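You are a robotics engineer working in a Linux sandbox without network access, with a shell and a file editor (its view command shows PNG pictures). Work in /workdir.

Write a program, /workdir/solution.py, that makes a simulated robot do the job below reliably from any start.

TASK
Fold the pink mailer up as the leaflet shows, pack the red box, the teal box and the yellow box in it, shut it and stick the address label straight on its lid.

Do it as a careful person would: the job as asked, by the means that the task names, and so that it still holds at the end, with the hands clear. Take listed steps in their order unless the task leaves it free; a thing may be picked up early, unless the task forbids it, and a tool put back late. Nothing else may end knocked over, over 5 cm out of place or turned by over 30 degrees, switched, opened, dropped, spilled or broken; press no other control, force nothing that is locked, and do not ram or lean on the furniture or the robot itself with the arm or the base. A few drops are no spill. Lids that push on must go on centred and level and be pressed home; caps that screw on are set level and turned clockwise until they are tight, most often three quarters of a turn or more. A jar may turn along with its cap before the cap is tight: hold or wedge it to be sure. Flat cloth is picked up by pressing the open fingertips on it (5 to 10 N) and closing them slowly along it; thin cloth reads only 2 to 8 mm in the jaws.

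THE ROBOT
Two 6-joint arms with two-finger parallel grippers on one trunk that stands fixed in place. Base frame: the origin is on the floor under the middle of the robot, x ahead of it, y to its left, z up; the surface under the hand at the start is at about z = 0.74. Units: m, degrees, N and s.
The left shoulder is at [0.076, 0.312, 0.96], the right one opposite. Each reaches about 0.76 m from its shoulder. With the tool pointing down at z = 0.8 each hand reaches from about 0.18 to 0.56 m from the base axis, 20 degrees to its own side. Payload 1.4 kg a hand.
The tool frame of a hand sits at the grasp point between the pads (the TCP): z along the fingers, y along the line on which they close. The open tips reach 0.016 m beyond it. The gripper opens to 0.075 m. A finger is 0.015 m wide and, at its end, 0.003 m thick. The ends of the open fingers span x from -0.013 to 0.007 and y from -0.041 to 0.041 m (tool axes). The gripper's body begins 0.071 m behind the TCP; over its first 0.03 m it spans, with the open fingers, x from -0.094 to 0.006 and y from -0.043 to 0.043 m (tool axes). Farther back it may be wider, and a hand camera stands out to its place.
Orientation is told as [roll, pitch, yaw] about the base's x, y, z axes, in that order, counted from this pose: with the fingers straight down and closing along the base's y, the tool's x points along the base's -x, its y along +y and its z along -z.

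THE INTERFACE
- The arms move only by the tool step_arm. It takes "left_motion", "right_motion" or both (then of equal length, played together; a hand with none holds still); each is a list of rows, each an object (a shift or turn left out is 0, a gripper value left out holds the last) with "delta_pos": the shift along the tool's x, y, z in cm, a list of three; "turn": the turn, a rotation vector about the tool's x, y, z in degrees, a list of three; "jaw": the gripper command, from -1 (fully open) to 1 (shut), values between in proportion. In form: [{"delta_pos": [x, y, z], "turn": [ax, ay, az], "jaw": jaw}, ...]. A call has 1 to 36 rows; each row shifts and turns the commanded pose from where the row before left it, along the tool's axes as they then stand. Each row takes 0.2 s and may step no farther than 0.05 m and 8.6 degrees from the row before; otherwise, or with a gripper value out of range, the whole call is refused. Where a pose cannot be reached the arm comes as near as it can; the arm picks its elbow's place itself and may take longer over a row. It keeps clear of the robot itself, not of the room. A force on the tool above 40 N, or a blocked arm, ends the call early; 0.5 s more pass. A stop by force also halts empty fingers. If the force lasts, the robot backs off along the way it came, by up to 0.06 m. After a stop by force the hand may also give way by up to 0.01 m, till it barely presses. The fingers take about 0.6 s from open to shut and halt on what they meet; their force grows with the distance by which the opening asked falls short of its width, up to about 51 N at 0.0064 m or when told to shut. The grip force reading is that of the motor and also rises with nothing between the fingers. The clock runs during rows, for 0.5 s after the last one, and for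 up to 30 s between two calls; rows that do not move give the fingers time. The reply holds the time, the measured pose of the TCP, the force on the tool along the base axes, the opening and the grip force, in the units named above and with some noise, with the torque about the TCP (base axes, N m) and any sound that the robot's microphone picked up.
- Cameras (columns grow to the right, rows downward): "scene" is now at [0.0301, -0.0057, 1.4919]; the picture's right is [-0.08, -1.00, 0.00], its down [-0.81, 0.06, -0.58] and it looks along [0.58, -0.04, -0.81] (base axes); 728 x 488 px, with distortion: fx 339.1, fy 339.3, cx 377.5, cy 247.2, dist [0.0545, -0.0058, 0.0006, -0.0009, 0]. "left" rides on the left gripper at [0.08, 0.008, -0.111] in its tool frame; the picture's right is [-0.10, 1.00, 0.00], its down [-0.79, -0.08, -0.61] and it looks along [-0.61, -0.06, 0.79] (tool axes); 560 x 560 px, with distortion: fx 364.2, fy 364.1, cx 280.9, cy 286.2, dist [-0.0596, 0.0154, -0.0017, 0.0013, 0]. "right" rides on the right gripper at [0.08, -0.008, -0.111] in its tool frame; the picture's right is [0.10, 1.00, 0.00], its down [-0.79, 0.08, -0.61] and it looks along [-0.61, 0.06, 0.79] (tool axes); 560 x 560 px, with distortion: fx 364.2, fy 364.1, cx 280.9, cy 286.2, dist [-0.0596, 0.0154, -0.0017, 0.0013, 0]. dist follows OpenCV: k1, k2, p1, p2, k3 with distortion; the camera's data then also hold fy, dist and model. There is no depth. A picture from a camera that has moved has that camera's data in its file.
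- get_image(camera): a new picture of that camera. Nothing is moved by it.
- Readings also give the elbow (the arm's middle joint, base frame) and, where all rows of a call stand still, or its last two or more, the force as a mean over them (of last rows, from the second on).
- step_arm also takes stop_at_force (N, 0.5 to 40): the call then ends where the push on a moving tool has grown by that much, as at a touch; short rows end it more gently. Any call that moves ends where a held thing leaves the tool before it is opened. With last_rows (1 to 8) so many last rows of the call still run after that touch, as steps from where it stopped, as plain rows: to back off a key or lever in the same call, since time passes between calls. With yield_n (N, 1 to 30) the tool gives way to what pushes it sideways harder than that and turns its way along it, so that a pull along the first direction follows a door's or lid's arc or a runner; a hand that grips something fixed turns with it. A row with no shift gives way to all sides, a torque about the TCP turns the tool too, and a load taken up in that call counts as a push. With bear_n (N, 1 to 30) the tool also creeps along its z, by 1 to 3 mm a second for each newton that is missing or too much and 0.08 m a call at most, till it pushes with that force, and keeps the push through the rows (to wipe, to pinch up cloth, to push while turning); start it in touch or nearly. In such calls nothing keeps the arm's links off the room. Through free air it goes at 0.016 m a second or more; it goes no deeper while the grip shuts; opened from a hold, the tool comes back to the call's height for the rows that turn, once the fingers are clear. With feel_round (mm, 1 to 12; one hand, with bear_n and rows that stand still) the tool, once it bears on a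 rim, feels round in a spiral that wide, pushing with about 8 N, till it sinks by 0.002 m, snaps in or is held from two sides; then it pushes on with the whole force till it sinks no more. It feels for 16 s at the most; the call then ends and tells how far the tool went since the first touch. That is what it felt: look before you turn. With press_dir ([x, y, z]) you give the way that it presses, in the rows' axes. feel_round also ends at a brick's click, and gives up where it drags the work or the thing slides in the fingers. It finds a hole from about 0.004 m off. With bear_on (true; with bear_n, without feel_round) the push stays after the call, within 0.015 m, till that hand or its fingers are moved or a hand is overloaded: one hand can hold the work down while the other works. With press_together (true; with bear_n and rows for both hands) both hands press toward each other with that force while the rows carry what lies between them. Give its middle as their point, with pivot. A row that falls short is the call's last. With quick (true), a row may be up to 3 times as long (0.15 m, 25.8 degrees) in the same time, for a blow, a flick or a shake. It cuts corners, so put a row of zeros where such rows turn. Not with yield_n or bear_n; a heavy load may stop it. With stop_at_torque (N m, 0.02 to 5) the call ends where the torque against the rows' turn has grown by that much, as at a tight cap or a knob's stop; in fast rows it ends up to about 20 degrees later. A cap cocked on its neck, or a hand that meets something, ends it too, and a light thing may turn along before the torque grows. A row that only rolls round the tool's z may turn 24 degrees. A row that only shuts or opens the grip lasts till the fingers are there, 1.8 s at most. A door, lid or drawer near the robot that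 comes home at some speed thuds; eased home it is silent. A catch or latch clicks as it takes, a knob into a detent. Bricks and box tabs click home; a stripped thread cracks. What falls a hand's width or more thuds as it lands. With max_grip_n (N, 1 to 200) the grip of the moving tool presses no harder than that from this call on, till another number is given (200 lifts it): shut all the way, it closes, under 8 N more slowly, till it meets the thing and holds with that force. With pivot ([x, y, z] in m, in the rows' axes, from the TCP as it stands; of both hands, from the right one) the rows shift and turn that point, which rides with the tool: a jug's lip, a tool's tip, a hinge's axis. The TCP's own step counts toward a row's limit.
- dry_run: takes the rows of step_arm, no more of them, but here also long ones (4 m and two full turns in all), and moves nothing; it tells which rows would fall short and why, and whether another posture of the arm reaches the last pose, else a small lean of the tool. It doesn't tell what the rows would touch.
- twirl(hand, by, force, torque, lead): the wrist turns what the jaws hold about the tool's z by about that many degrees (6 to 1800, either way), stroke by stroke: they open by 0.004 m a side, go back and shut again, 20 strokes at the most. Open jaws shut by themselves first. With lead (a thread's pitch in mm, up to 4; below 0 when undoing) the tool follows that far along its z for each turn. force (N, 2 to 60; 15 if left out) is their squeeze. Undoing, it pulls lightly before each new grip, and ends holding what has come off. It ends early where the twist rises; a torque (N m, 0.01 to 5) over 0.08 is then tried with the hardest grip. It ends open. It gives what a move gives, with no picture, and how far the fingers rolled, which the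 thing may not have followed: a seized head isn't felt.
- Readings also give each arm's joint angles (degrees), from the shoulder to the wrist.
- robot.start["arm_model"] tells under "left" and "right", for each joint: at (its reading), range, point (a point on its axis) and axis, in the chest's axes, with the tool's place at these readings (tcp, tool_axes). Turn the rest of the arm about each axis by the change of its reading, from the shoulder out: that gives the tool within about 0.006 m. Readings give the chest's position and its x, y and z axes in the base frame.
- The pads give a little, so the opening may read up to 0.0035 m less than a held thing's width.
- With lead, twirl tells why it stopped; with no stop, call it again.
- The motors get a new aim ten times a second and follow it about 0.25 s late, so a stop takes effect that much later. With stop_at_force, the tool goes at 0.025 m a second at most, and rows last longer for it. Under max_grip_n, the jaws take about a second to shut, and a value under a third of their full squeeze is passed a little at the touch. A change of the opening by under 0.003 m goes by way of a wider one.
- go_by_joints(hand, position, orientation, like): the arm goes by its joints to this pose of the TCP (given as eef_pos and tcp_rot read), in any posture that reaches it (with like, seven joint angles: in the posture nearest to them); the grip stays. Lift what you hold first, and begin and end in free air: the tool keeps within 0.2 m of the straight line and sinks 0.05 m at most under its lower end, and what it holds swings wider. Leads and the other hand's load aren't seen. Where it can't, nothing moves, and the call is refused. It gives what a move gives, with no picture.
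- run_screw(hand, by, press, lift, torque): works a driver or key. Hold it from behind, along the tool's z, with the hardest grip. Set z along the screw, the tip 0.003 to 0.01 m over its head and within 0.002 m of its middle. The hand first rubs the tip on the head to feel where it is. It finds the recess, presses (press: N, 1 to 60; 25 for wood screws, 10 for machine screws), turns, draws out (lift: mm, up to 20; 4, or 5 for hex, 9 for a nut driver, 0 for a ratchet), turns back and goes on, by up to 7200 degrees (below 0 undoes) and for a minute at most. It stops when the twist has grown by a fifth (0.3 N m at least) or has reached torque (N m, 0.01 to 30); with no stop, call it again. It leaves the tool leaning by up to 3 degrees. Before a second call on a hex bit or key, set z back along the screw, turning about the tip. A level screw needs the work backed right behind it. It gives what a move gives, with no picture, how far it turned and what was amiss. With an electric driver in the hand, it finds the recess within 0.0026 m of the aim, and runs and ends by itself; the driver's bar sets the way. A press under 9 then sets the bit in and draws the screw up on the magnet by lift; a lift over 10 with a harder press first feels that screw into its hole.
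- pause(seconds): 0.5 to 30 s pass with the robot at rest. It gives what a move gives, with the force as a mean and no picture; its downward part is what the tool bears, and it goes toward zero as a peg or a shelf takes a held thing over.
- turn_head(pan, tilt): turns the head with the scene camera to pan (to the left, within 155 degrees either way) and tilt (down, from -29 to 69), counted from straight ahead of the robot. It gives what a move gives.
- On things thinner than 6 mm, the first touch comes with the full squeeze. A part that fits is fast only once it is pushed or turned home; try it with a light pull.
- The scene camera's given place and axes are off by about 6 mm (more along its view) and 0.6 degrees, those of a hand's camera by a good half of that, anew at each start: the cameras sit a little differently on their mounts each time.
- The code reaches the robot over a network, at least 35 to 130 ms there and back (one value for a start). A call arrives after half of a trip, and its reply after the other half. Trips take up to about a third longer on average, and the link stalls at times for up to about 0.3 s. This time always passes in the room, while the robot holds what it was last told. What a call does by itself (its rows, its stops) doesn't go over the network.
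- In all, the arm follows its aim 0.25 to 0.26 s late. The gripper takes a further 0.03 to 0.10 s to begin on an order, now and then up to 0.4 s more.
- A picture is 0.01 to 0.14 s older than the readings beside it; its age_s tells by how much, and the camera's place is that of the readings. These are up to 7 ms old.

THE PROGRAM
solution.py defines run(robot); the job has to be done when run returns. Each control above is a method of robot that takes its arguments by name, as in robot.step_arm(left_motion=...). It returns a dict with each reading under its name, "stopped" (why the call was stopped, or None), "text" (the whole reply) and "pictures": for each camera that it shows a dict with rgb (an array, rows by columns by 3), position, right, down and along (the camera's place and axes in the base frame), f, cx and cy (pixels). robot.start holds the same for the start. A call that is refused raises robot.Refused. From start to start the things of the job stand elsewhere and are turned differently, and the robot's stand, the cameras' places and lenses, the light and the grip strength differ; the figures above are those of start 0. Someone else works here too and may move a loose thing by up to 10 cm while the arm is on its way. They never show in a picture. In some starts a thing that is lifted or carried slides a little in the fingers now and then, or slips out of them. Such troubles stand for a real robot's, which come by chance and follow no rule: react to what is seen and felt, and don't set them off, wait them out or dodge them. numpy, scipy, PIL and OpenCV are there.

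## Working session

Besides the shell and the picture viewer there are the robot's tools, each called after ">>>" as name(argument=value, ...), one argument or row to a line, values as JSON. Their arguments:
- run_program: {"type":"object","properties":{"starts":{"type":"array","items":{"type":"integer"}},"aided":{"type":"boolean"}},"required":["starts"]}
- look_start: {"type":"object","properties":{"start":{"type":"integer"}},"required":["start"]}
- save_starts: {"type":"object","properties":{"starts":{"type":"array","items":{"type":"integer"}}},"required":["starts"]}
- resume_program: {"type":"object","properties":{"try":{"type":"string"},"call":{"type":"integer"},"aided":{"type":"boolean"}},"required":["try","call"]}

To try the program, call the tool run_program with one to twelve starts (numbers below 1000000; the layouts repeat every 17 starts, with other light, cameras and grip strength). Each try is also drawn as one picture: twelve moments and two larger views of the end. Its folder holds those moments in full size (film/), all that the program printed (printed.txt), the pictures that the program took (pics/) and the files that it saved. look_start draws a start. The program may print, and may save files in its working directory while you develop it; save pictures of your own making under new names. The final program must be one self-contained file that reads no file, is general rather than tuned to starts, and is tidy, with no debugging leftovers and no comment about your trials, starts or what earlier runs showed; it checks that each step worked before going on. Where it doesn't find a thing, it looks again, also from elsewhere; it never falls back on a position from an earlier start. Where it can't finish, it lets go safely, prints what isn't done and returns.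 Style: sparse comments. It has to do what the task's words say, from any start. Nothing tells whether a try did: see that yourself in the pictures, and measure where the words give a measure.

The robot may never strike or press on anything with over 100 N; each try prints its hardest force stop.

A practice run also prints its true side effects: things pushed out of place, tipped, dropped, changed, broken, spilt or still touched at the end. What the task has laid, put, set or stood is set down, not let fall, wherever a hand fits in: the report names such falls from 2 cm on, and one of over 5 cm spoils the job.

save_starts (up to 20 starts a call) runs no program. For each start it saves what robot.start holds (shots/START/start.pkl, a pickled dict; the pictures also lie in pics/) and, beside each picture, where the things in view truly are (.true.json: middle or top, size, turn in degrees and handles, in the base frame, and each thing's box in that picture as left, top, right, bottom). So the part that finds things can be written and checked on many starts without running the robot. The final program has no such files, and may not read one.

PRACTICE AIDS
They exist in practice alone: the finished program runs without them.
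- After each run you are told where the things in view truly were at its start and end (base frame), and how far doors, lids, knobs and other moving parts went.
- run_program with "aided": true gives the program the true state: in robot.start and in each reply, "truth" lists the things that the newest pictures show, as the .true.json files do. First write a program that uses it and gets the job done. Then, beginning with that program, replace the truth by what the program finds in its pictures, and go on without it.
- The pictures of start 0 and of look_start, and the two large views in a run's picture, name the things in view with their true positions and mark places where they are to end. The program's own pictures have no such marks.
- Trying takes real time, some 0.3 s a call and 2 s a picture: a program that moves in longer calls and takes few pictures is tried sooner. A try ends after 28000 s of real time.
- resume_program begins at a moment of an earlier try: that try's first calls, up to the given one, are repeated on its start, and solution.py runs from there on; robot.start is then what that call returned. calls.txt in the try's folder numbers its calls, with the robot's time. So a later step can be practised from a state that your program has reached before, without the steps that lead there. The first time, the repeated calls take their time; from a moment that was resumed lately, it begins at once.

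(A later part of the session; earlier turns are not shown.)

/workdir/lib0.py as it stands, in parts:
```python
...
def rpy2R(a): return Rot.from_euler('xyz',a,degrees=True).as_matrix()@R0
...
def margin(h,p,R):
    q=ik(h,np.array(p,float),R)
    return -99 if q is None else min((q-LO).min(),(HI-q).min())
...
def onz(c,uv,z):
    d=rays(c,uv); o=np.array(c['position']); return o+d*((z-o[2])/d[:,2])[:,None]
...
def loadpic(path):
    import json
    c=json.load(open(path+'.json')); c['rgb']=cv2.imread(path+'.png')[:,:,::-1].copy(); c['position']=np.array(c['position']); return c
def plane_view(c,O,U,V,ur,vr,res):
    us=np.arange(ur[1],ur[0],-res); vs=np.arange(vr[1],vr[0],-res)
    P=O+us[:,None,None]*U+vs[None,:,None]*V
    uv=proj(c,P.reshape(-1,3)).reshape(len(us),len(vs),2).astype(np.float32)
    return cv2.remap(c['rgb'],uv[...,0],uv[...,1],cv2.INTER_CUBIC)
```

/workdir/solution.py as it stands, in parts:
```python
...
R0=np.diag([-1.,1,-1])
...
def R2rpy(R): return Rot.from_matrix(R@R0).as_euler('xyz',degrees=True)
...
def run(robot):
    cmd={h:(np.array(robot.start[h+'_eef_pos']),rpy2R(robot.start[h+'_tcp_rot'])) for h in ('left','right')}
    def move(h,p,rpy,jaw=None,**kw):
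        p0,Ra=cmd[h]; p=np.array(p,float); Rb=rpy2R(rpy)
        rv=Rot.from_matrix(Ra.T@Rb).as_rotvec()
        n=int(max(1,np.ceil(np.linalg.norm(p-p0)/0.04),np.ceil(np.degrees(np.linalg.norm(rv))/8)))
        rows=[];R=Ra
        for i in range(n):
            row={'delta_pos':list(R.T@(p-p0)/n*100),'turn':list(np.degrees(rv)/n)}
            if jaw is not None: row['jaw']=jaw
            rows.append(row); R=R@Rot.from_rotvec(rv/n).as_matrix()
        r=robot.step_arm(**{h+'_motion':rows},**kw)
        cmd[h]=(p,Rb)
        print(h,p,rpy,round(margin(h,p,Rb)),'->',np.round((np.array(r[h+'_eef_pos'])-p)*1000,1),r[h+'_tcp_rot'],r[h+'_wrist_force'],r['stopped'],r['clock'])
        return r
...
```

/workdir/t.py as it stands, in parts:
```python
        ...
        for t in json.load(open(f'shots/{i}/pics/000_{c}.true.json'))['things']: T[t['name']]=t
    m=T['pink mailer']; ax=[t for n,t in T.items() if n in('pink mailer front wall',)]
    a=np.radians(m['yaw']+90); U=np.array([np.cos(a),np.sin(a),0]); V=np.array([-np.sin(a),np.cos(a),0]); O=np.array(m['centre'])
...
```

View /workdir/tmp/a.png

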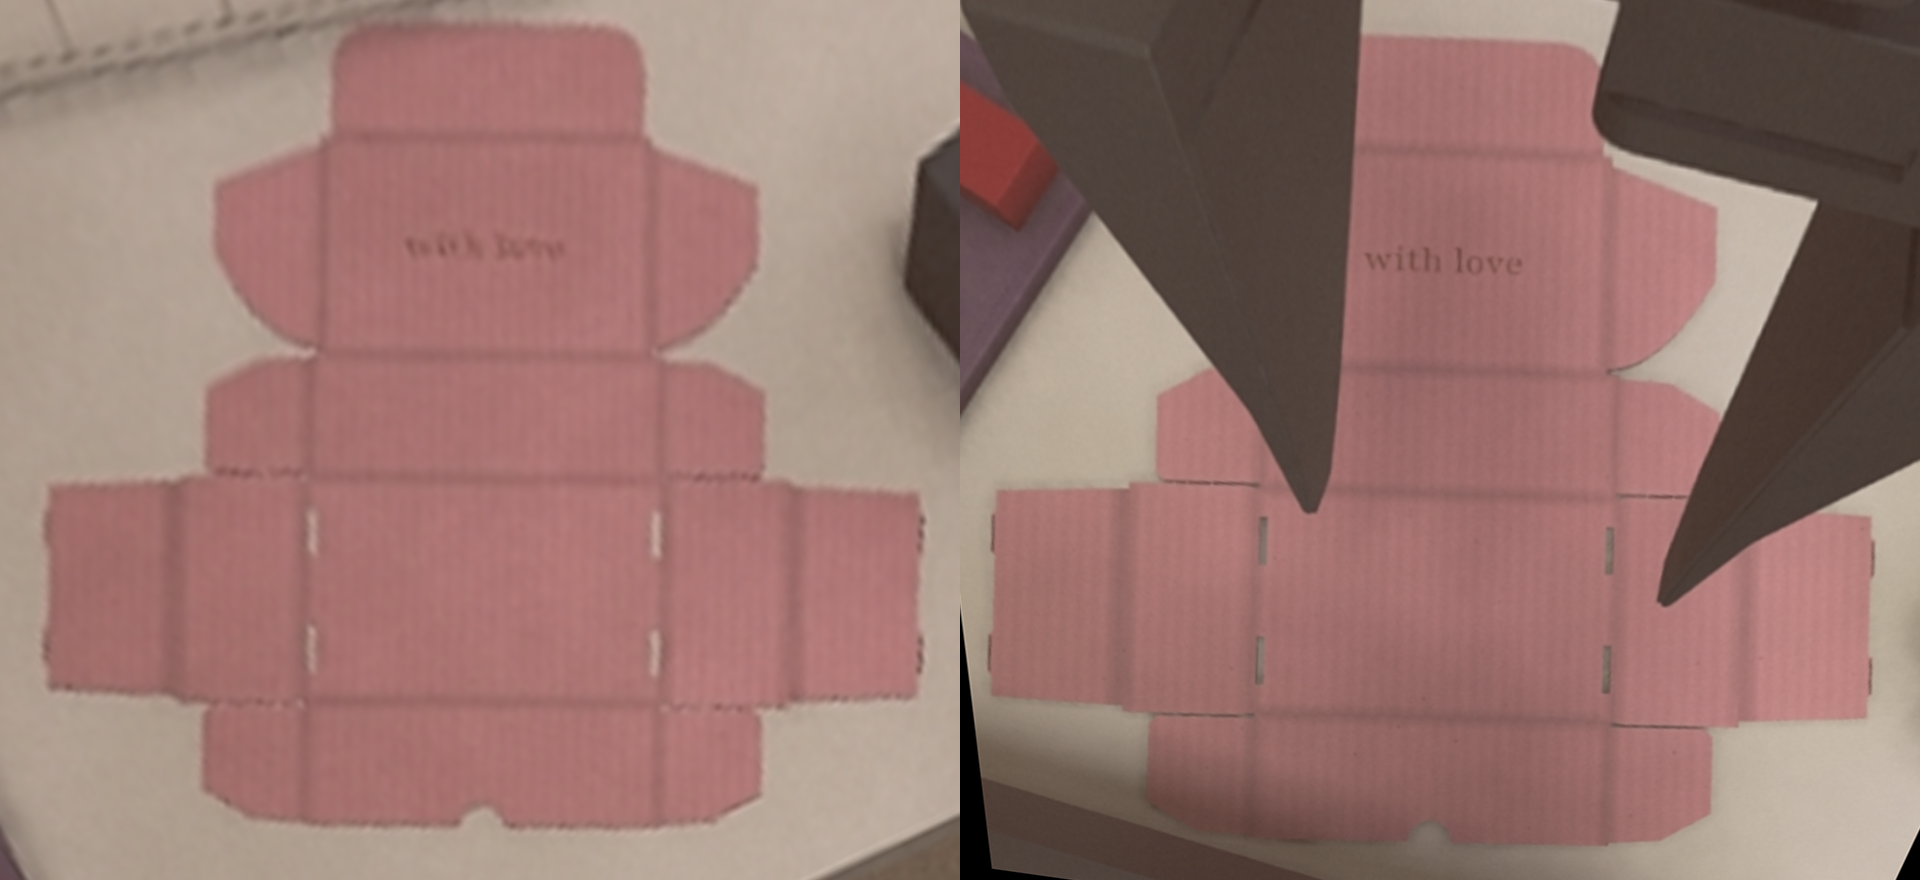

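```bash
cd /workdir; cat > lib1.py <<'EOF'
HANDS=('left','right')
TIP=np.array([-0.003,0,0.016])
def rot(axis,deg): return Rot.from_rotvec(np.array(axis,float)/np.linalg.norm(axis)*np.radians(deg)).as_matrix()
def aim(z,y):
    z=np.array(z,float); z/=np.linalg.norm(z); y=np.array(y,float); y=y-z*(y@z); y/=np.linalg.norm(y)
    return np.array([np.cross(y,z),y,z]).T
class Rig:
    def __init__(s,robot):
        s.robot=robot; s.r=robot.start; s.cmd={}; s.jaw={}; s.truth={}
        s.note(robot.start)
        for h in HANDS: s.cmd[h]=s.pose(h); s.jaw[h]=1-2*s.r[h+'_grip_width']/0.075
    def note(s,r):
        for t in r.get('truth',[]): s.truth[t['name'].replace('pink mailer ','')]=dict(t)
        s.fresh=[t['name'].replace('pink mailer ','') for t in r.get('truth',[])]
    def pose(s,h): return np.array(s.r[h+'_eef_pos']),rpy2R(s.r[h+'_tcp_rot'])
    def tip(s,h,t=TIP):
        p,R=s.pose(h); return p+R@t
    def force(s,h): return np.array(s.r[h+'_wrist_force'])
    def pic(s,c):
        r=s.robot.get_image(camera=c); s.note(r); return r['pictures'][c]
    def go(s,v=0.15,w=40,wait=0,tag=None,opts={},**paths):
        """paths: hand -> list of (tip position, R[, jaw])"""
        seq={}
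        for h,pts in paths.items():
            if isinstance(pts,tuple): pts=[pts]
            p0,Ra=s.cmd[h]; t0=p0+Ra@TIP; j0=s.jaw[h]; out=[]
            for pt in pts:
                t1=t0 if pt[0] is None else np.array(pt[0],float); Rb=Ra if pt[1] is None else pt[1]; j1=pt[2] if len(pt)>2 else j0
                rv=Rot.from_matrix(Ra.T@Rb).as_rotvec()
                n=int(max(1,np.ceil(np.linalg.norm(t1-t0)/min(0.045,v*0.2)-1e-6),np.ceil(np.degrees(np.linalg.norm(rv))/min(8.4,w*0.2)-1e-6)))
                for i in range(1,n+1):
                    R=Ra@Rot.from_rotvec(rv*i/n).as_matrix(); out.append((t0+(t1-t0)*i/n-R@TIP,R,j0+(j1-j0)*i/n))
                t0,Ra,j0=t1,Rb,j1
            m=min(margin(h,p,R) for p,R,_ in out)
            if m<1: print('!! margin',h,round(m),tag)
            seq[h]=out
        n=max(len(o) for o in seq.values())+wait
        for h in seq: seq[h]+=[seq[h][-1]]*(n-len(seq[h]))
        for a in range(0,n,36):
            kw={}
            for h in seq:
                p0,Ra=s.cmd[h]; rows=[]
                for p,R,j in seq[h][a:a+36]:
                    rows.append({'delta_pos':[float(x) for x in Ra.T@(p-p0)*100],'turn':[float(x) for x in Rot.from_matrix(Ra.T@R).as_rotvec(degrees=True)],'jaw':float(np.clip(j,-1,1))})
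                    p0,Ra=p,R
                kw[h+'_motion']=rows; s.cmd[h]=(p0,Ra); s.jaw[h]=j
            s.r=s.robot.step_arm(**kw,**opts); s.note(s.r)
            if s.r['stopped']:
                print('STOP',tag,s.r['stopped'])
                for h in seq: s.cmd[h]=s.pose(h)
                break
        snd=[l for l in s.r['text'].split('\n') if 'sound' in l or 'heard' in l or 'click' in l]
        if snd: print('   SOUND',snd)
        if tag is not None: s.show(tag,list(seq))
        return s.r
    def ctip(s,h): return s.cmd[h][0]+s.cmd[h][1]@TIP
    def angles(s):
        sh=lambda n:''.join(w[0] for w in n.split()).upper() if n!='lid' else 'LID'
        return ' '.join(f"{sh(n)}{s.truth[n]['now']:.0f}" for n in sorted(s.fresh) if 'now' in s.truth[n] and abs(s.truth[n]['now'])>0.5)
    def frame(s):
        m=s.truth['pink mailer']; s.O=np.array(m['centre']); s.O[2]=0.74; s.M=rot([0,0,1],m['yaw']+90)
    def W(s,u,v,z): return s.O+s.M@np.array([u,v,z])/1000
    def L(s,p): return s.M.T@(p-s.O)*1000
    def show(s,tag,hs=HANDS):
        o=f'{tag:10s}'
        for h in hs:
            e=Rot.from_matrix(s.pose(h)[1]@s.cmd[h][1].T).as_rotvec(degrees=True)@s.M
            o+=f" {h[0]} c{np.round(s.L(s.ctip(h))).astype(int)} m{np.round(s.L(s.tip(h)),1)} e{np.round(e).astype(int)} F{np.round(s.force(h)@s.M,1)}"
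        m=s.truth.get('pink mailer')
        if m: o+=f" | M{np.round(s.L(np.array(m['centre']))).astype(int)} {m['yaw']:.0f}/{m['tilt']:.0f} "+s.angles()
        print(o.replace('[ ','[').replace('  ',' ').replace('  ',' '))
EOF
cat > body.py <<'EOF'
def run(robot):
    g=Rig(robot); g.frame(); W=g.W; M=g.M
    D=rpy2R([0,0,0])
    g.go(left=([0.3,0.45,0.96],D,1),right=([0.3,-0.45,0.96],D,1),v=0.22)
    robot.turn_head(pan=0,tilt=62)
    g.pic('scene')
    g.go(left=([0.35,0.13,0.98],rpy2R([0,-45,-90]),-1),right=([0.35,-0.06,0.80],D,1),v=0.22); g.pic('left')
    g.go(right=([0.35,-0.06,0.80],D,-1)); g.pic('left')
    g.go(right=([0.35,-0.06,0.80],rpy2R([0,0,90]),-1)); g.pic('left')
    g.go(right=([0.35,-0.06,0.80],rpy2R([0,0,90]),1)); g.pic('left'); g.pic('scene')
    g.go(left=([0.35,0.3,0.9],D,1),right=([0.35,-0.3,0.9],D,1),v=0.22); g.pic('scene')
    RL=M@rpy2R([0,-15,-50])
    g.go(left=(W(10,50,40),RL,1),tag='above')
    for z in (20,10,5,0,-5,-10,-15,-20):
        g.go(left=(W(10,50,z),RL,1),v=0.04,wait=2,tag='down')
    RR=M@rpy2R([0,-15,20])
    g.go(right=(W(-135,-40,40),RR,1),tag='above')
    for z in (15,5,0,-5):
        g.go(right=(W(-135,-40,z),RR,1),v=0.04,wait=2,tag='down')
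    g.pic('right')
    for u in (-130,-125,-120,-115,-110,-105):
        g.go(right=(W(u,-40,-3),RR,1),v=0.04,wait=2,tag='push')
    g.pic('right')
    for a in (5,10,15,20,30,45,60,75,90,105):
        r=52
        g.go(right=(W(-56-r*np.cos(np.radians(a)),-40,r*np.sin(np.radians(a))),RR,1),v=0.04,wait=2,tag='arc')
        if a in(20,45): g.pic('right')
    g.pic('scene')
    g.go(right=(W(-140,-40,60),RR,1),v=0.04,wait=2,tag='away')
    g.pic('scene')
    for i in range(3):
        g.r=robot.pause(seconds=3); g.note(g.r); g.show('wait',[])
EOF
cat > mk <<'EOF'
#!/bin/sh
cd /workdir; cat lib0.py lib1.py ${1:-body.py} > solution.py; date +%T
EOF
chmod +x mk; ./mk
```

```text
20:09:49
```

>>> run_program(
  starts=[4],
  aided=true,
)

```text
start 4: the program ran to its end; ended at 74 s after 54 calls; force stops 0; side effects: gift mailer is still touched; picture: runs/006_start4/film.png
truly, at the start (base frame, m): pink mailer middle [0.356, -0.003, 0.741], turned -76.0 degrees; red box middle [0.379, 0.272, 0.76], turned 87.0 degrees; pink mailer inside top [0.36, -0.002, 0.742], turned -76.0 degrees; teal box middle [0.463, 0.267, 0.761], turned 87.0 degrees; yellow box middle [0.548, 0.262, 0.76], turned 87.0 degrees; address label middle [0.398, -0.38, 0.815], turned -82.0 degrees; pink mailer front wall middle [0.272, -0.023, 0.741], turned to -0.0 degrees (shut 90.0, open 0.0); pink mailer right front ear middle [0.301, -0.133, 0.741], turned to -0.0 degrees (shut 90.0, open 0.0); pink mailer right outer wall middle [0.386, -0.121, 0.741], turned to 0.0 degrees (shut 90.0, open 0.0); pink mailer right wall top middle [0.394, -0.154, 0.741], turned to -0.0 degrees (shut 90.0, open 0.0); pink mailer left front ear middle [0.246, 0.087, 0.741], turned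 to -0.0 degrees (shut 90.0, open 0.0); pink mailer right inner wall middle [0.401, -0.185, 0.741], turned to -0.0 degrees (shut 90.0, open 0.0); pink mailer left outer wall middle [0.327, 0.116, 0.741], turned to 0.1 degrees (shut 90.0, open 0.0); pink mailer back wall middle [0.441, 0.018, 0.741], turned to 0.1 degrees (shut 90.0, open 0.0); pink mailer right back ear middle [0.466, -0.092, 0.741], turned to 0.0 degrees (shut 90.0, open 0.0); pink mailer left wall top middle [0.319, 0.148, 0.741], turned to -0.1 degrees (shut 90.0, open 0.0)
truly, at the end (base frame, m): pink mailer middle [0.357, -0.003, 0.741], turned -76.0 degrees; red box middle [0.379, 0.272, 0.76], turned 87.0 degrees; pink mailer inside top [0.361, -0.002, 0.742], turned -76.0 degrees; teal box middle [0.463, 0.267, 0.761], turned 87.0 degrees; address label middle [0.398, -0.38, 0.815], turned -82.0 degrees; pink mailer left outer wall middle [0.328, 0.115, 0.741], turned to 0.1 degrees (shut 90.0, open 0.0); pink mailer back wall middle [0.441, 0.018, 0.741], turned to 0.0 degrees (shut 90.0, open 0.0); pink mailer left back ear middle [0.413, 0.127, 0.741], turned to 0.0 degrees (shut 90.0, open 0.0); pink mailer left wall top middle [0.32, 0.148, 0.741], turned to -0.1 degrees (shut 90.0, open 0.0); pink mailer front wall middle [0.273, -0.024, 0.741], turned to 0.0 degrees (shut 90.0, open 0.0); pink mailer left front ear middle [0.247, 0.086, 0.741], turned to 0.0 degrees (shut 90.0, open 0.0); pink mailer left inner wall middle [0.312, 0.18, 0.741], turned to -0.1 degrees (shut 90.0, open 0.0); pink mailer right front ear middle [0.301, -0.133, 0.741], turned to -0.0 degrees (shut 90.0, open 0.0); pink mailer lid middle [0.525, 0.039, 0.741], turned to -0.0 degrees (shut 90.0, open 0.0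); pink mailer right outer wall middle [0.386, -0.121, 0.741], turned to 0.0 degrees (shut 90.0, open 0.0); pink mailer right back ear middle [0.467, -0.092, 0.741], turned to 0.0 degrees (shut 90.0, open 0.0)
truly, parts that move: pink mailer front wall turns from 90 (shut) to 0 (open) degrees: -0 at the start, -0 to -0 on the way, 0 at the end; pink mailer right front ear turns from 90 (shut) to 0 (open) degrees: -0 at the start, -0 to -0 on the way, -0 at the end; pink mailer right outer wall turns from 90 (shut) to 0 (open) degrees: 0 at the start, 0 to 0 on the way, 0 at the end; pink mailer right wall top turns from 90 (shut) to 0 (open) degrees: -0 at the start, -0 to -0 on the way, -0 at the end; pink mailer left front ear turns from 90 (shut) to 0 (open) degrees: -0 at the start, -0 to -0 on the way, 0 at the end; pink mailer right inner wall turns from 90 (shut) to 0 (open) degrees: -0 at the start, -0 to -0 on the way, -0 at the end; pink mailer left outer wall turns from 90 (shut) to 0 (open) degrees: 0.1 at the start, 0.1 to 0.1 on the way, 0.1 at the end; pink mailer back wall turns from 90 (shut) to 0 (open) degrees: 0.1 at the start, 0 to 0.1 on the way, 0 at the end
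-0.1 -0.5 0.6] | M[0 0 1] -76/0 
down  l c[10 50 5] m[10.2 46.9 11.3] e[-1 0 0] F[1.4 -0.1 0. ] | M[0 0 1] -76/0 
down  l c[10 50 0] m[10.5 47.2 7. ] e[-1 0 0] F[1. 0.2 1. ] | M[0 0 1] -76/0 
down  l c[10 50 -5] m[10.7 46.6 4.6] e[-1 0 0] F[-0.2 0.1 3.3] | M[0 0 1] -76/0 
down  l c[10 50 -10] m[10.6 46.5 4.2] e[-1 0 0] F[-1.2 1.5 6.4] | M[0 0 1] -76/0 
down  l c[10 50 -15] m[10.3 46.7 3.8] e[-1 0 0] F[-0.6 2.1 10.1] | M[0 0 1] -76/0 
down  l c[10 50 -20] m[10.3 46.7 3.4] e[-1 0 0] F[-1.3 2.7 13.6] | M[0 0 1] -76/0 
above  r c[-135 -40 40] m[-133.7 -38.1 43.5] e[1 0 0] F[0. -1.1 0.4] | M[0 0 1] -76/0 
down  r c[-135 -40 15] m[-134.4 -38.4 30.4] e[1 0 0] F[0.3 0.7 1.1] | M[0 0 1] -76/0 
down  r c[-135 -40 5] m[-134.5 -38.5 30.4] e[1 0 0] F[0.6 0.5 1. ] | M[0 0 1] -76/0 
down  r c[-135 -40 0] m[-134.5 -38.5 30.3] e[1 0 0] F[0.8 0.6 0.4] | M[0 0 1] -76/0 
down  r c[-135 -40 -5] m[-134.6 -38.6 30.2] e[1 0 0] F[0.4 -0.4 0.4] | M[0 0 1] -76/0 
push  r c[-130 -40 -3] m[-134.1 -40.2 28.7] e[0 0 0] F[-0.6 -0. -0.1] | M[0 0 1] -76/0 
push  r c[-125 -40 -3] m[-127.5 -38.5 30.2] e[1 0 0] F[0.3 -0.4 0.1] | M[0 0 1] -76/0 
push  r c[-120 -40 -3] m[-122.1 -38.3 30.1] e[1 0 0] F[-1.3 -0.5 0.2] | M[0 0 1] -76/0 
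push  r c[-115 -40 -3] m[-115.7 -37.6 30.4] e[1 -1 0] F[-1.4 -0.6 0.2] | M[0 0 1] -76/0 
push  r c[-110 -40 -3] m[-110.8 -38.3 30.6] e[1 -1 0] F[0.3 0. 1. ] | M[0 0 1] -76/0 
push  r c[-105 -40 -3] m[-106.1 -39.6 29.9] e[0 -1 0] F[-0.5 -1.1 -0.9] | M[1 0 1] -76/0 
arc  r c[-108 -40 5] m[-111.9 -42.8 29.9] e[0 0 0] F[-0.1 -0.3 -1.7] | M[1 0 1] -76/0 
arc  r c[-107 -40 9] m[-111.6 -42.9 34.5] e[0 0 0] F[0.5 -0.1 -0.9] | M[1 0 1] -76/0 
arc  r c[-106 -40 13] m[-110.2 -42.1 39. ] e[0 0 0] F[-0.7 0.7 -0.4] | M[1 0 1] -76/0 
arc  r c[-105 -40 18] m[-109.4 -42. 43.3] e[0 0 0] F[0.3 -0.4 -1.6] | M[1 0 1] -76/0 
arc  r c[-101 -40 26] m[-105.9 -42.3 51.4] e[-1 0 0] F[0.5 0.6 -1.8] | M[1 0 1] -76/0 
arc  r c[-93 -40 37] m[-96. -41.6 62. ] e[-1 0 0] F[-0.3 0.3 -0.5] | M[1 0 1] -76/0 
arc  r c[-82 -40 45] m[-98.1 -46.4 68.9] e[-2 2 0] F[-0.9 -1.1 -0.4] | M[1 0 1] -76/0 
arc  r c[-69 -40 50] m[-87.2 -49.9 78.7] e[-2 2 0] F[-2.2 -1.1 0.2] | M[1 0 1] -76/0 
arc  r c[-56 -40 52] m[-65.2 -45.7 84.9] e[-1 1 -1] F[-0.3 -1.2 0.3] | M[1 0 1] -76/0 
arc  r c[-43 -40 50] m[-60.9 -44.9 84.5] e[-1 1 -1] F[-2. -1. 0.9] | M[1 0 1] -76/0 
away  r c[-140 -40 60] m[-151.3 -38.6 91. ] e[0 0 0] F[1.2 0.2 0.5] | M[1 0 1] -76/0 
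wait  | M[1 0 1] -76/0 
wait  | M[1 0 1] -76/0 
wait  | M[1 0 1] -76/0
```

```bash
cd /workdir; cat > sheet.py <<'EOF'
import cv2, numpy as np, glob, sys, os
# usage: sheet.py run pattern [cols] [scale] [from] [to]
run=sorted(glob.glob('/workdir/runs/*'))[-1] if sys.argv[1]=='-' else glob.glob('/workdir/runs/'+sys.argv[1]+'_*')[0]
f=[x for x in sorted(glob.glob(run+'/pics/*.png'),key=lambda p:int(os.path.basename(p).split('_')[0])) if any(k in os.path.basename(x) for k in sys.argv[2].split(',')) or sys.argv[2]=='all']
cols=int(sys.argv[3]) if len(sys.argv)>3 else 3; sc=float(sys.argv[4]) if len(sys.argv)>4 else 1
f=f[int(sys.argv[5]) if len(sys.argv)>5 else 0:int(sys.argv[6]) if len(sys.argv)>6 else None]
ims=[]
for n in f:
    i=cv2.imread(n)
    if 'scene' in n: i=cv2.resize(i[60:420,200:560],(560,560),interpolation=cv2.INTER_CUBIC)
    else: i=cv2.rotate(i,cv2.ROTATE_180)
    i=cv2.resize(i,None,fx=sc,fy=sc,interpolation=cv2.INTER_AREA if sc<1 else cv2.INTER_CUBIC)
    cv2.putText(i,os.path.basename(n)[:-4],(4,16),0,0.55,(0,255,255),1); ims.append(i)
while len(ims)%cols: ims.append(np.zeros_like(ims[0]))
cv2.imwrite('/workdir/tmp/a.png',np.vstack([np.hstack(ims[k:k+cols]) for k in range(0,len(ims),cols)])); print(run,len(f))
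EOF
python3 sheet.py - all 4 0.8 3; head -8 runs/006_start4/printed.txt
```

```text
/workdir/runs/006_start4 13
above  l c[10 50 40] m[5.5 53.8 42.9] e[0 1 0] F[-0.9 1.5 0.8] | M[0 0 1] -76/0 
down  l c[10 50 20] m[10.2 47.4 26.3] e[-1 0 0] F[-0.1 0. 0.2] | M[0 0 1] -76/0 
down  l c[10 50 10] m[10.3 47.2 16.5] e[-1 0 0] F[-0.1 -0.5 0.6] | M[0 0 1] -76/0 
down  l c[10 50 5] m[10.2 46.9 11.3] e[-1 0 0] F[1.4 -0.1 0. ] | M[0 0 1] -76/0 
down  l c[10 50 0] m[10.5 47.2 7. ] e[-1 0 0] F[1. 0.2 1. ] | M[0 0 1] -76/0 
down  l c[10 50 -5] m[10.7 46.6 4.6] e[-1 0 0] F[-0.2 0.1 3.3] | M[0 0 1] -76/0 
down  l c[10 50 -10] m[10.6 46.5 4.2] e[-1 0 0] F[-1.2 1.5 6.4] | M[0 0 1] -76/0 
down  l c[10 50 -15] m[10.3 46.7 3.8] e[-1 0 0] F[-0.6 2.1 10.1] | M[0 0 1] -76/0 
```

View /workdir/tmp/a.png

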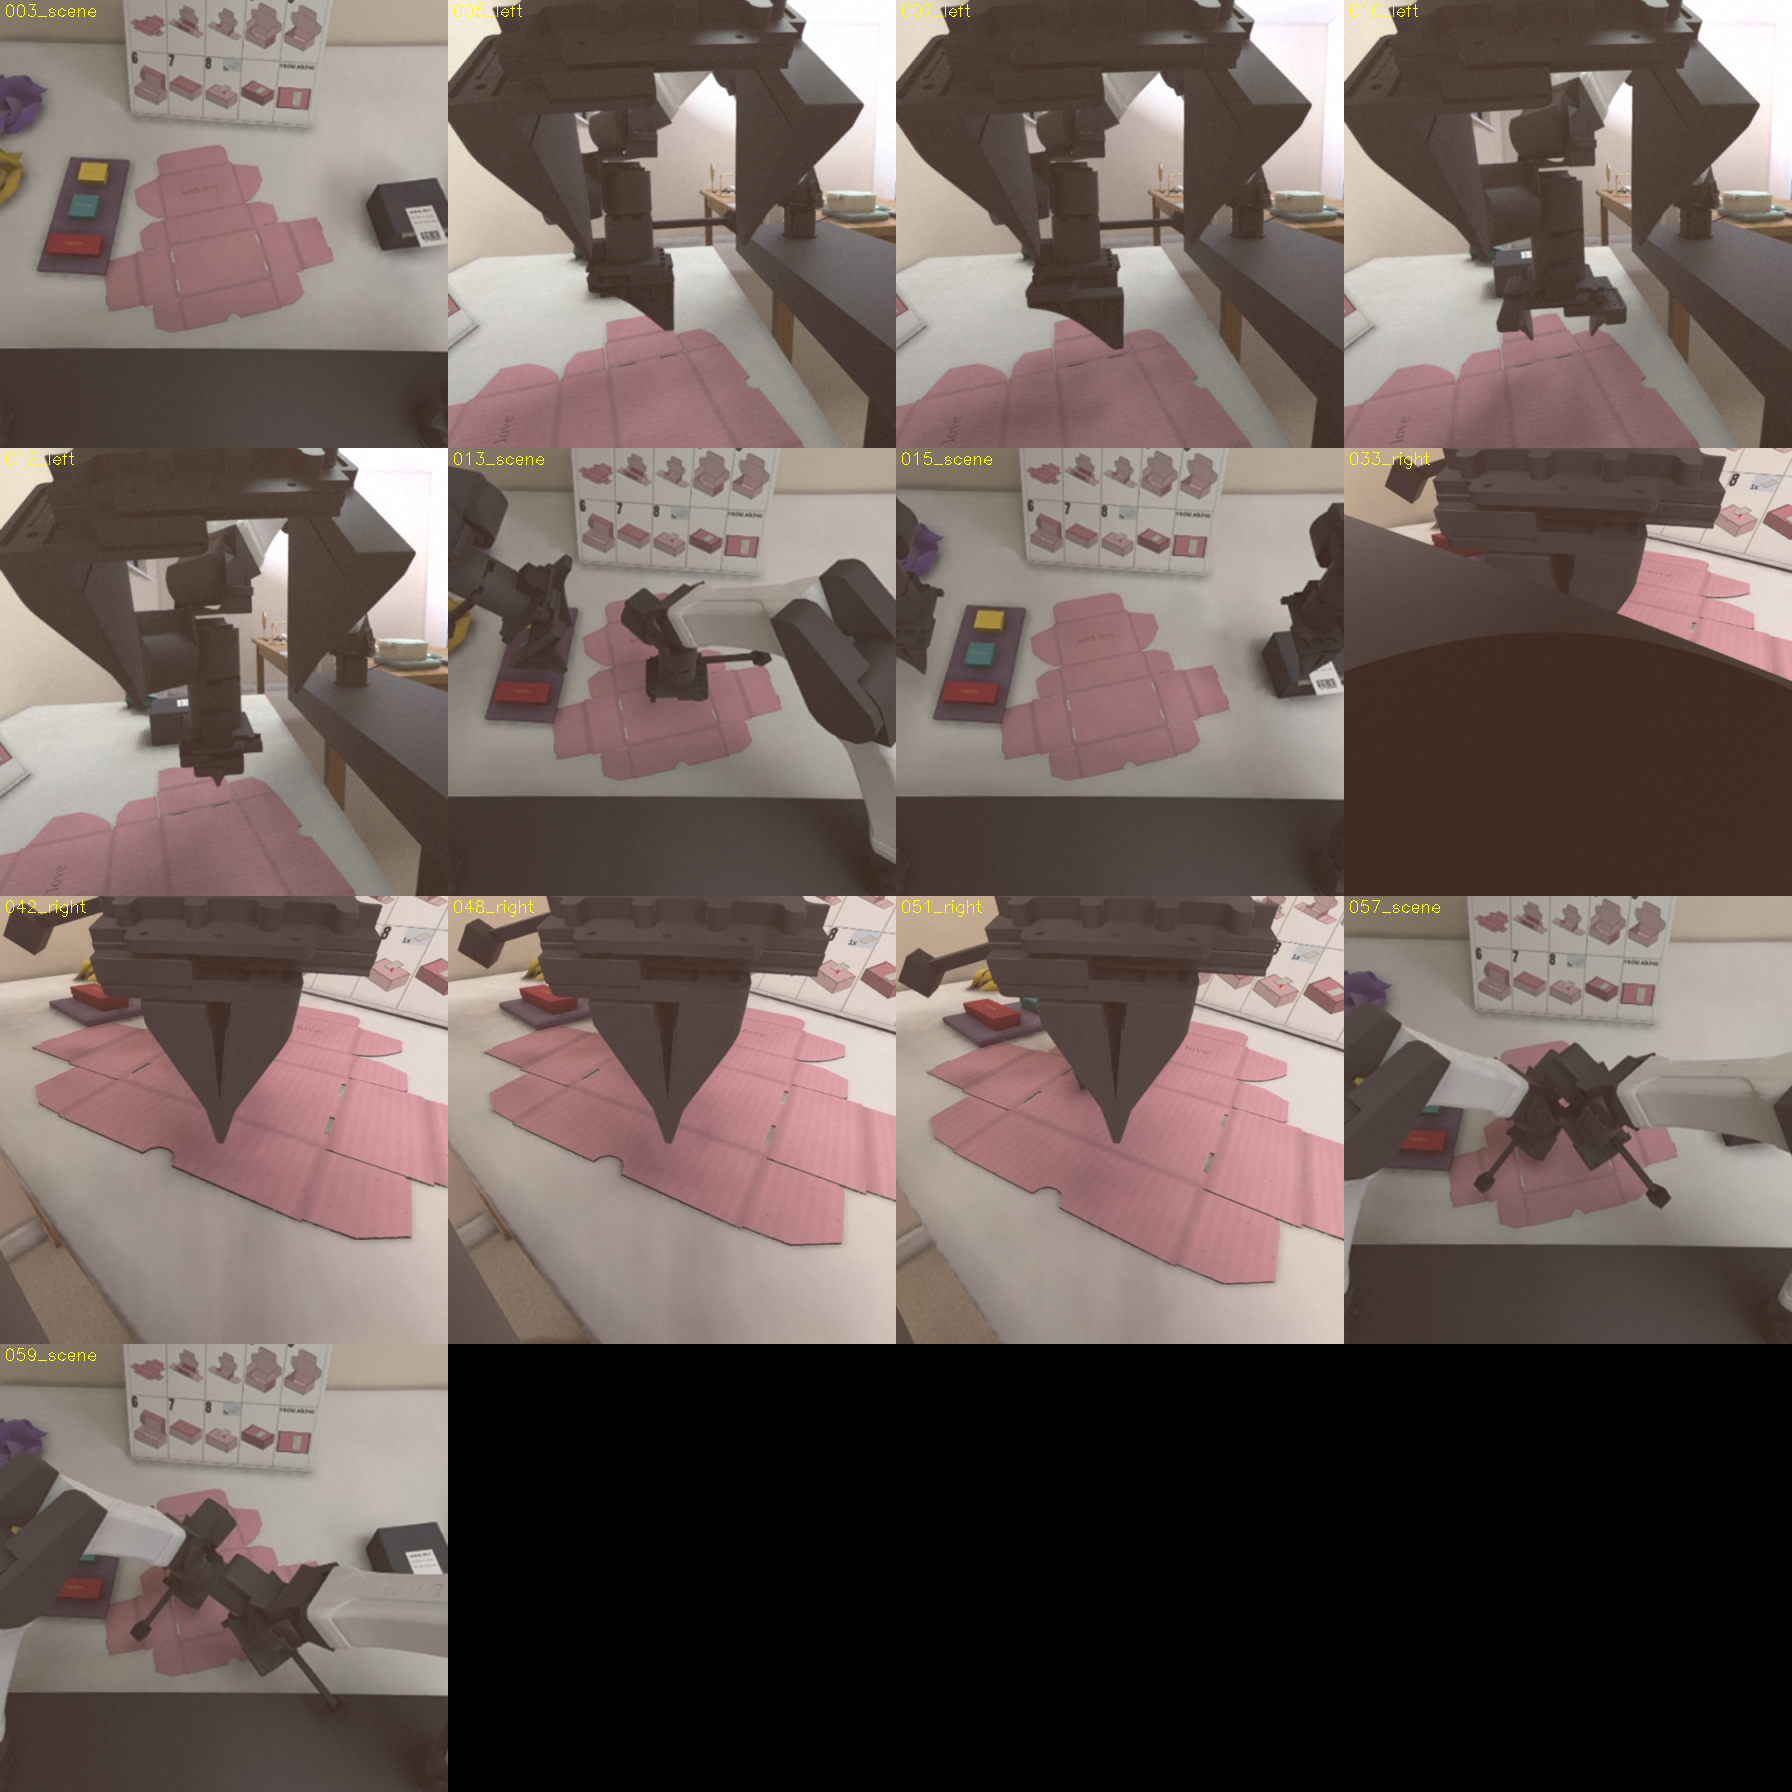

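```bash
cd /workdir; cat > t.py <<'EOF'
from lib0 import *
d='runs/006_start4/pics/'
out=[]
for n,U,V,O in (('007_left',[0,0,1],[1,0,0],[0.35,-0.06,0.80]),('005_left',[0,0,1],[1,0,0],[0.35,-0.025,0.80]),('012_left',[0,0,1],[1,0,0],[0.35,-0.04,0.80]),('010_left',[0,0,1],[1,0,0],[0.35,-0.04,0.80])):
    c=loadpic(d+n)
    im=plane_view(c,np.array(O),np.array(U),np.array(V),(-0.04,0.32),(-0.13,0.13),0.0005)
    im=(255*(im/255.)**0.55).astype(np.uint8).copy()
    for z in range(-40,320,20):
        y=int((320-z)*2); cv2.line(im,(0,y),(520,y),(0,255,255),1) if z%100==0 else cv2.line(im,(0,y),(12,y),(0,255,255),1); cv2.putText(im,str(z),(12,y),0,0.4,(255,255,0))
    for x in range(-120,130,20):
        X=int((130-x)*2); cv2.line(im,(X,700),(X,720),(0,255,255),1); cv2.putText(im,str(x),(X-10,695),0,0.35,(255,255,0))
    out.append(im)
cv2.imwrite('tmp/a.png',np.hstack(out)[:,:,::-1])
c=loadpic(d+'003_scene')
for z in (0.86,0.88,0.9): print(onz(c,[[220,340],[540,342]],z))
c=loadpic('runs/003_start0/pics/004_scene')
c=loadpic('shots/0/pics/000_scene')
for z in (0.86,0.88,0.9): print(onz(c,[[103,422],[560,385]],z))
c=loadpic('shots/7/pics/000_scene')
for z in (0.86,0.88,0.9): print(onz(c,[[1328-728,385],[1272-728,272],[1104-728,432]],z))
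EOF
python3 t.py
```

```text
[[ 0.1628  0.2841  0.86  ]
 [ 0.1587 -0.2932  0.86  ]]
[[ 0.1583  0.275   0.88  ]
 [ 0.1543 -0.2838  0.88  ]]
[[ 0.1537  0.2658  0.9   ]
 [ 0.1499 -0.2744  0.9   ]]
[[ 0.1695  0.4303  0.86  ]
 [ 0.1647 -0.3359  0.86  ]]
[[ 0.1651  0.4165  0.88  ]
 [ 0.1605 -0.3254  0.88  ]]
[[ 0.1607  0.4027  0.9   ]
 [ 0.1562 -0.315   0.9   ]]
[[-0.0773 -0.4329  0.86  ]
 [ 0.155  -0.4607  0.86  ]
 [-0.0337 -0.001   0.86  ]]
[[-0.0742 -0.4196  0.88  ]
 [ 0.1505 -0.4465  0.88  ]
 [-0.032  -0.0016  0.88  ]]
[[-0.0712 -0.4062  0.9   ]
 [ 0.1461 -0.4322  0.9   ]
 [-0.0304 -0.0022  0.9   ]]
```

View /workdir/tmp/a.png

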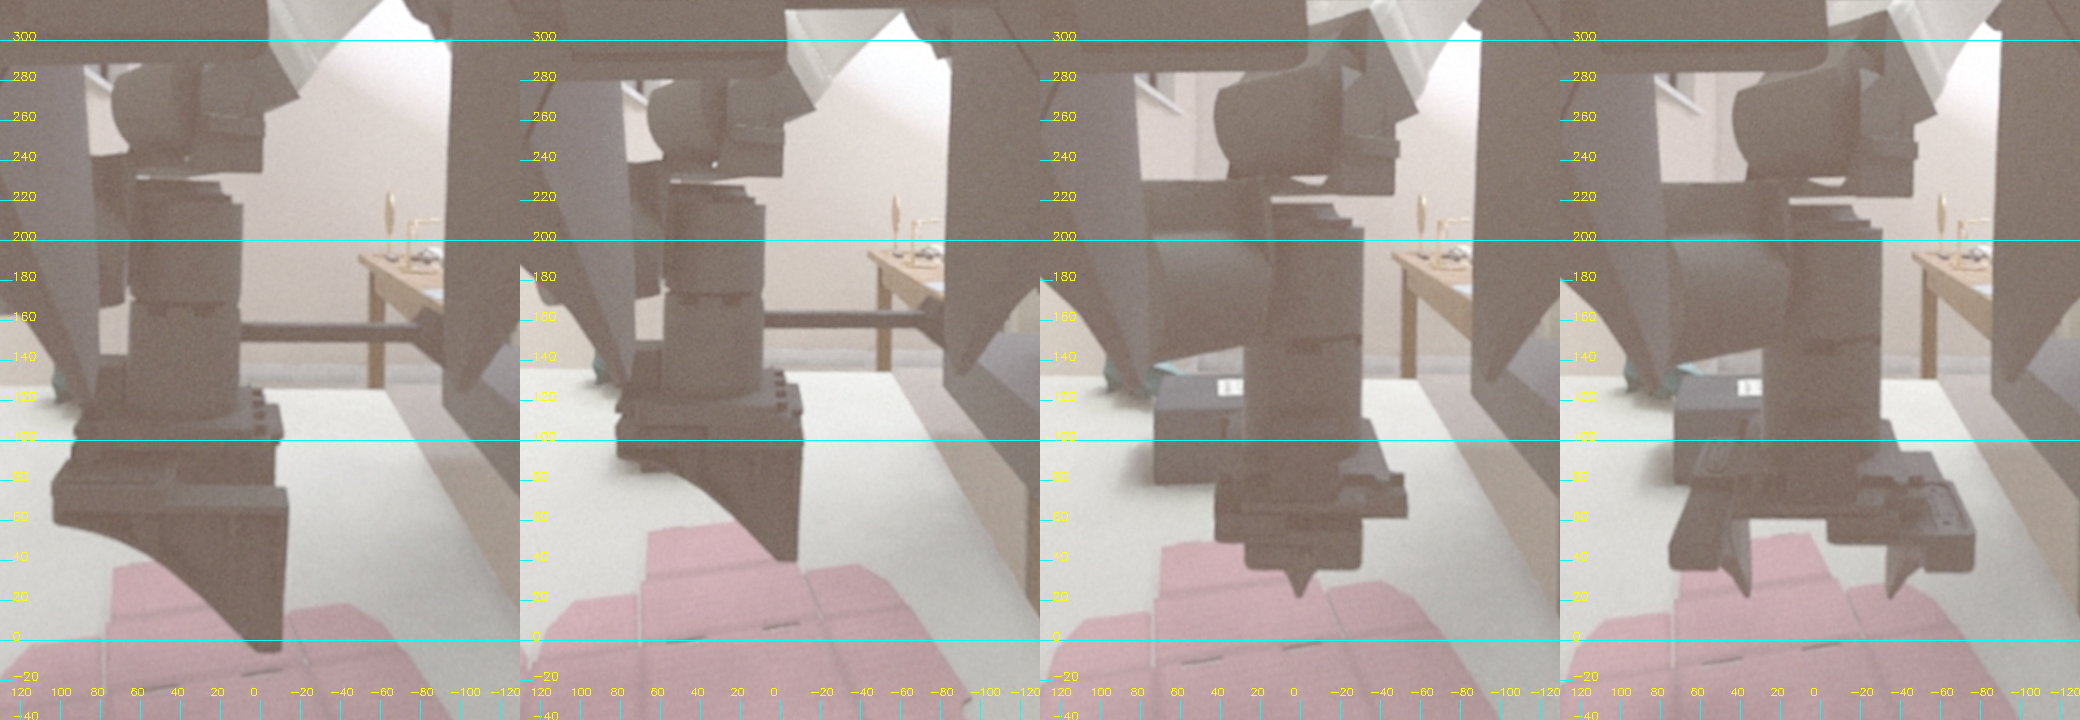

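```bash
cd /workdir; python3 -c "import mujoco" 2>&1 | tail -1; pip list 2>/dev/null | head -30; which gcc g++ cc; cat > t.py <<'EOF'
from lib0 import *
d='runs/006_start4/pics/'
out=[]
for n in ('runs/006_start4/pics/051_right','runs/005_start12/pics/011_right','runs/006_start4/pics/005_left'):
    c=loadpic(n); s=1 if 'right' in n else -1
    c['position']=np.array([0.08,-0.008*s,-0.111]); c['right']=[0.0995*s,0.995,0]; c['along']=[-0.607,0.0607*s,0.792]; c['down']=np.cross(c['along'],c['right'])
    im=plane_view(c,np.array([0.007,0,0.016]),np.array([0,0,-1]),np.array([0,1,0]),(-0.01,0.13),(-0.08,0.08),0.00025)
    im=(255*(im/255.)**0.55).astype(np.uint8).copy()
    for z in range(0,130,10):
        y=int((130-z)*4); cv2.line(im,(0,y),(640,y),(0,255,255),1) if z%20==0 else 0; cv2.putText(im,str(z),(2,y),0,0.4,(255,255,0))
    for x in range(-70,80,10):
        X=int((80-x)*4); cv2.line(im,(X,500),(X,560),(0,255,255),1); cv2.putText(im,str(x),(X-10,555),0,0.35,(255,0,0))
    out.append(im)
cv2.imwrite('tmp/a.png',np.hstack(out)[:,:,::-1])
EOF
python3 t.py
```

```text
which: no gcc in (/usr/local/sbin:/usr/local/bin:/usr/sbin:/usr/bin:/sbin:/bin)
which: no g++ in (/usr/local/sbin:/usr/local/bin:/usr/sbin:/usr/bin:/sbin:/bin)
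which: no cc in (/usr/local/sbin:/usr/local/bin:/usr/sbin:/usr/bin:/sbin:/bin)
```

View /workdir/tmp/a.png

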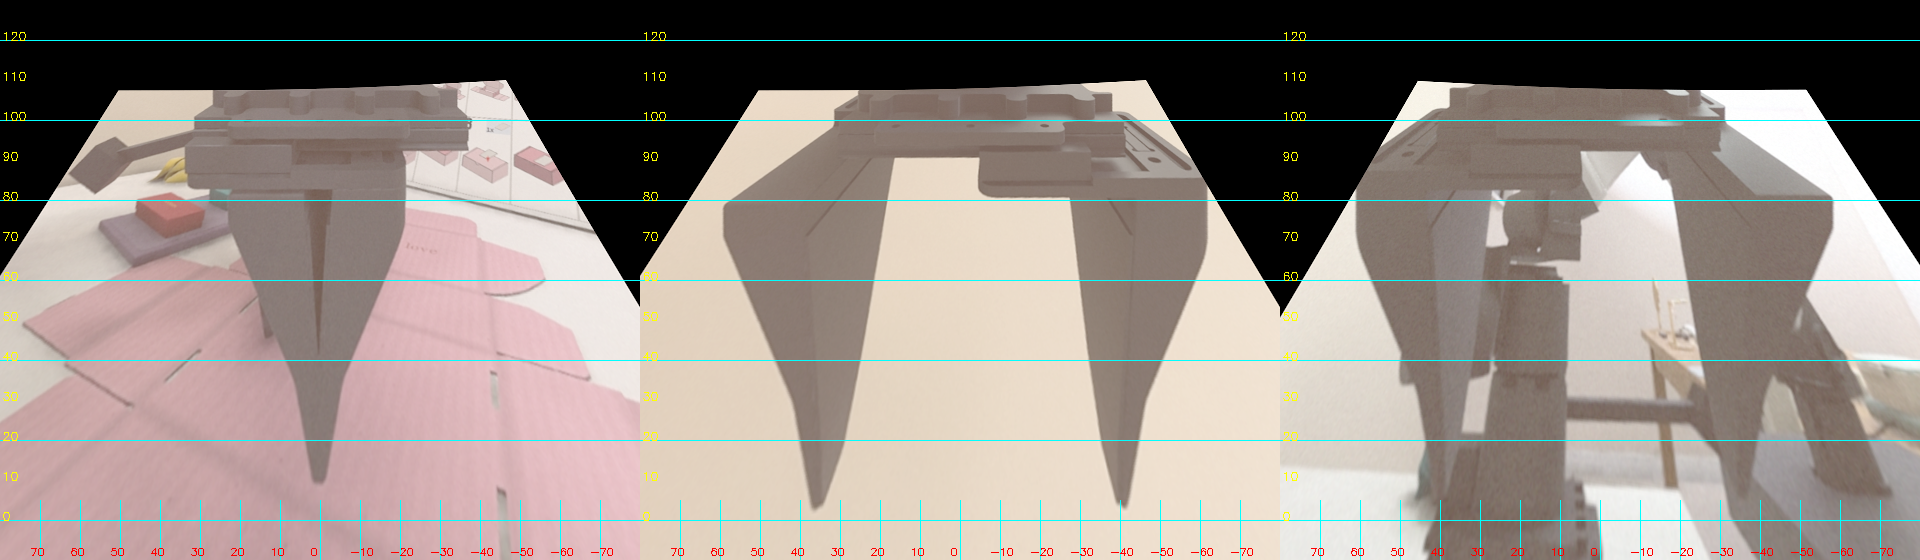

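```bash
cd /workdir; python3 - <<'EOF'
s=open('lib1.py').read()
s=s.replace("s.jaw={}; s.truth={}","s.jaw={}; s.truth={}; s.T={h:TIP for h in HANDS}")
s=s.replace("p0,Ra=s.cmd[h]; t0=p0+Ra@TIP;","T=s.T[h]; p0,Ra=s.cmd[h]; t0=p0+Ra@T;").replace("-R@TIP,R,j0","-R@T,R,j0")
s=s.replace("def tip(s,h,t=TIP):\n        p,R=s.pose(h); return p+R@t","def tip(s,h):\n        p,R=s.pose(h); return p+R@s.T[h]")
s=s.replace("s.cmd[h][1]@TIP","s.cmd[h][1]@s.T[h]")
s=s.replace("class Rig:","""def tool(heading,lean_dir=0,lean=0):
    a=np.radians(lean_dir); return rot([-np.sin(a),np.cos(a),0],lean)@rot([0,0,1],heading)@R0
def pad(side,w=0.075): return TIP+[0,side*w/2,0]
class Rig:""")
open('lib1.py','w').write(s)
EOF
cat > body.py <<'EOF'
def run(robot):
    g=Rig(robot); g.frame(); W=g.W; M=g.M
    D=rpy2R([0,0,0])
    g.go(left=([0.3,0.45,0.94],D,1),right=([0.3,-0.45,0.94],D,-1),v=0.22)
    robot.turn_head(pan=0,tilt=62)
    g.pic('scene')
    RL=M@tool(-20,140,35)
    g.go(left=(W(30,60,40),RL,1),tag='above')
    g.go(left=(W(30,60,-20),RL,1),v=0.04,wait=2,tag='down')
    RR=M@tool(90,180,15); g.T['right']=pad(1)
    g.go(right=(W(-132,-40,40),RR,-1),tag='above')
    for z in (10,0,-5,-10):
        g.go(right=(W(-132,-40,z),RR),v=0.04,wait=2,tag='down')
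    g.pic('right')
    for u in (-125,-120,-115,-110,-105,-100):
        g.go(right=(W(u,-40,-6),RR),v=0.04,wait=2,tag='push')
    g.pic('right')
    for a in (0,5,10,15,20,30,45,60,75,90,105):
        r=46
        g.go(right=(W(-56-r*np.cos(np.radians(a)),-40,r*np.sin(np.radians(a))),RR),v=0.04,wait=2,tag='arc')
        if a in(20,60): g.pic('right')
    g.pic('scene')
    g.go(right=(W(-120,-40,60),RR),v=0.04,wait=2,tag='away')
    g.pic('right')
    for i in range(3):
        g.r=robot.pause(seconds=3); g.note(g.r); g.show('wait',[])
EOF
./mk
cat > dry.py <<'EOF'
import sys,pickle,json,numpy as np
sys.path.insert(0,'/workdir')
import importlib.util
sp=importlib.util.spec_from_file_location('sol','/workdir/solution.py'); S=importlib.util.module_from_spec(sp); sp.loader.exec_module(S)
from scipy.spatial.transform import Rotation as Rot
class Fake:
    class Refused(Exception): pass
    def __init__(s,k):
        s.start=pickle.load(open(f'/workdir/shots/{k}/start.pkl','rb')); T={}
        for c in ['scene','left','right']:
            for t in json.load(open(f'/workdir/shots/{k}/pics/000_{c}.true.json'))['things']: T[t['name']]=t
        s.start['truth']=list(T.values()); s.r=dict(s.start); s.t=0; s.n=0; s.log=[]
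        s.P={h:(np.array(s.r[h+'_eef_pos']),S.rpy2R(s.r[h+'_tcp_rot'])) for h in('left','right')}; s.J={'left':-1,'right':-1}
    def step_arm(s,**kw):
        n=max(len(kw.get(h+'_motion',[])) for h in s.P); s.n+=1; s.t+=0.2*n+0.55
        for i in range(n):
            for h in s.P:
                if h+'_motion' not in kw: continue
                row=kw[h+'_motion'][i]; p,R=s.P[h]
                assert np.linalg.norm(row['delta_pos'])<=5 and np.linalg.norm(row['turn'])<=8.6,row
                s.P[h]=(p+R@row['delta_pos']/100,R@Rot.from_rotvec(row['turn'],degrees=True).as_matrix()); s.J[h]=row.get('jaw',s.J[h])
            s.log.append((s.n,dict(s.P),dict(s.J)))
        s.r=dict(s.r)
        for h in s.P: s.r[h+'_eef_pos']=s.P[h][0]; s.r[h+'_tcp_rot']=S.R2rpy(s.P[h][1]); s.r[h+'_grip_width']=(1-s.J[h])/2*0.075
        return s.r
    def get_image(s,camera): s.n+=1; return s.r
    def turn_head(s,**k): s.n+=1; return s.r
    def pause(s,seconds): s.n+=1; s.t+=seconds; return s.r
if __name__=='__main__':
    import io,contextlib
    f=Fake(int(sys.argv[1])); b=io.StringIO()
    with contextlib.redirect_stdout(b): S.run(f)
    print('\n'.join(l for l in b.getvalue().split('\n') if '!!' in l or len(sys.argv)>2)); print('calls',f.n,'time',round(f.t))
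EOF
python3 dry.py 0
```

```text
20:14:09

calls 37 time 51
```

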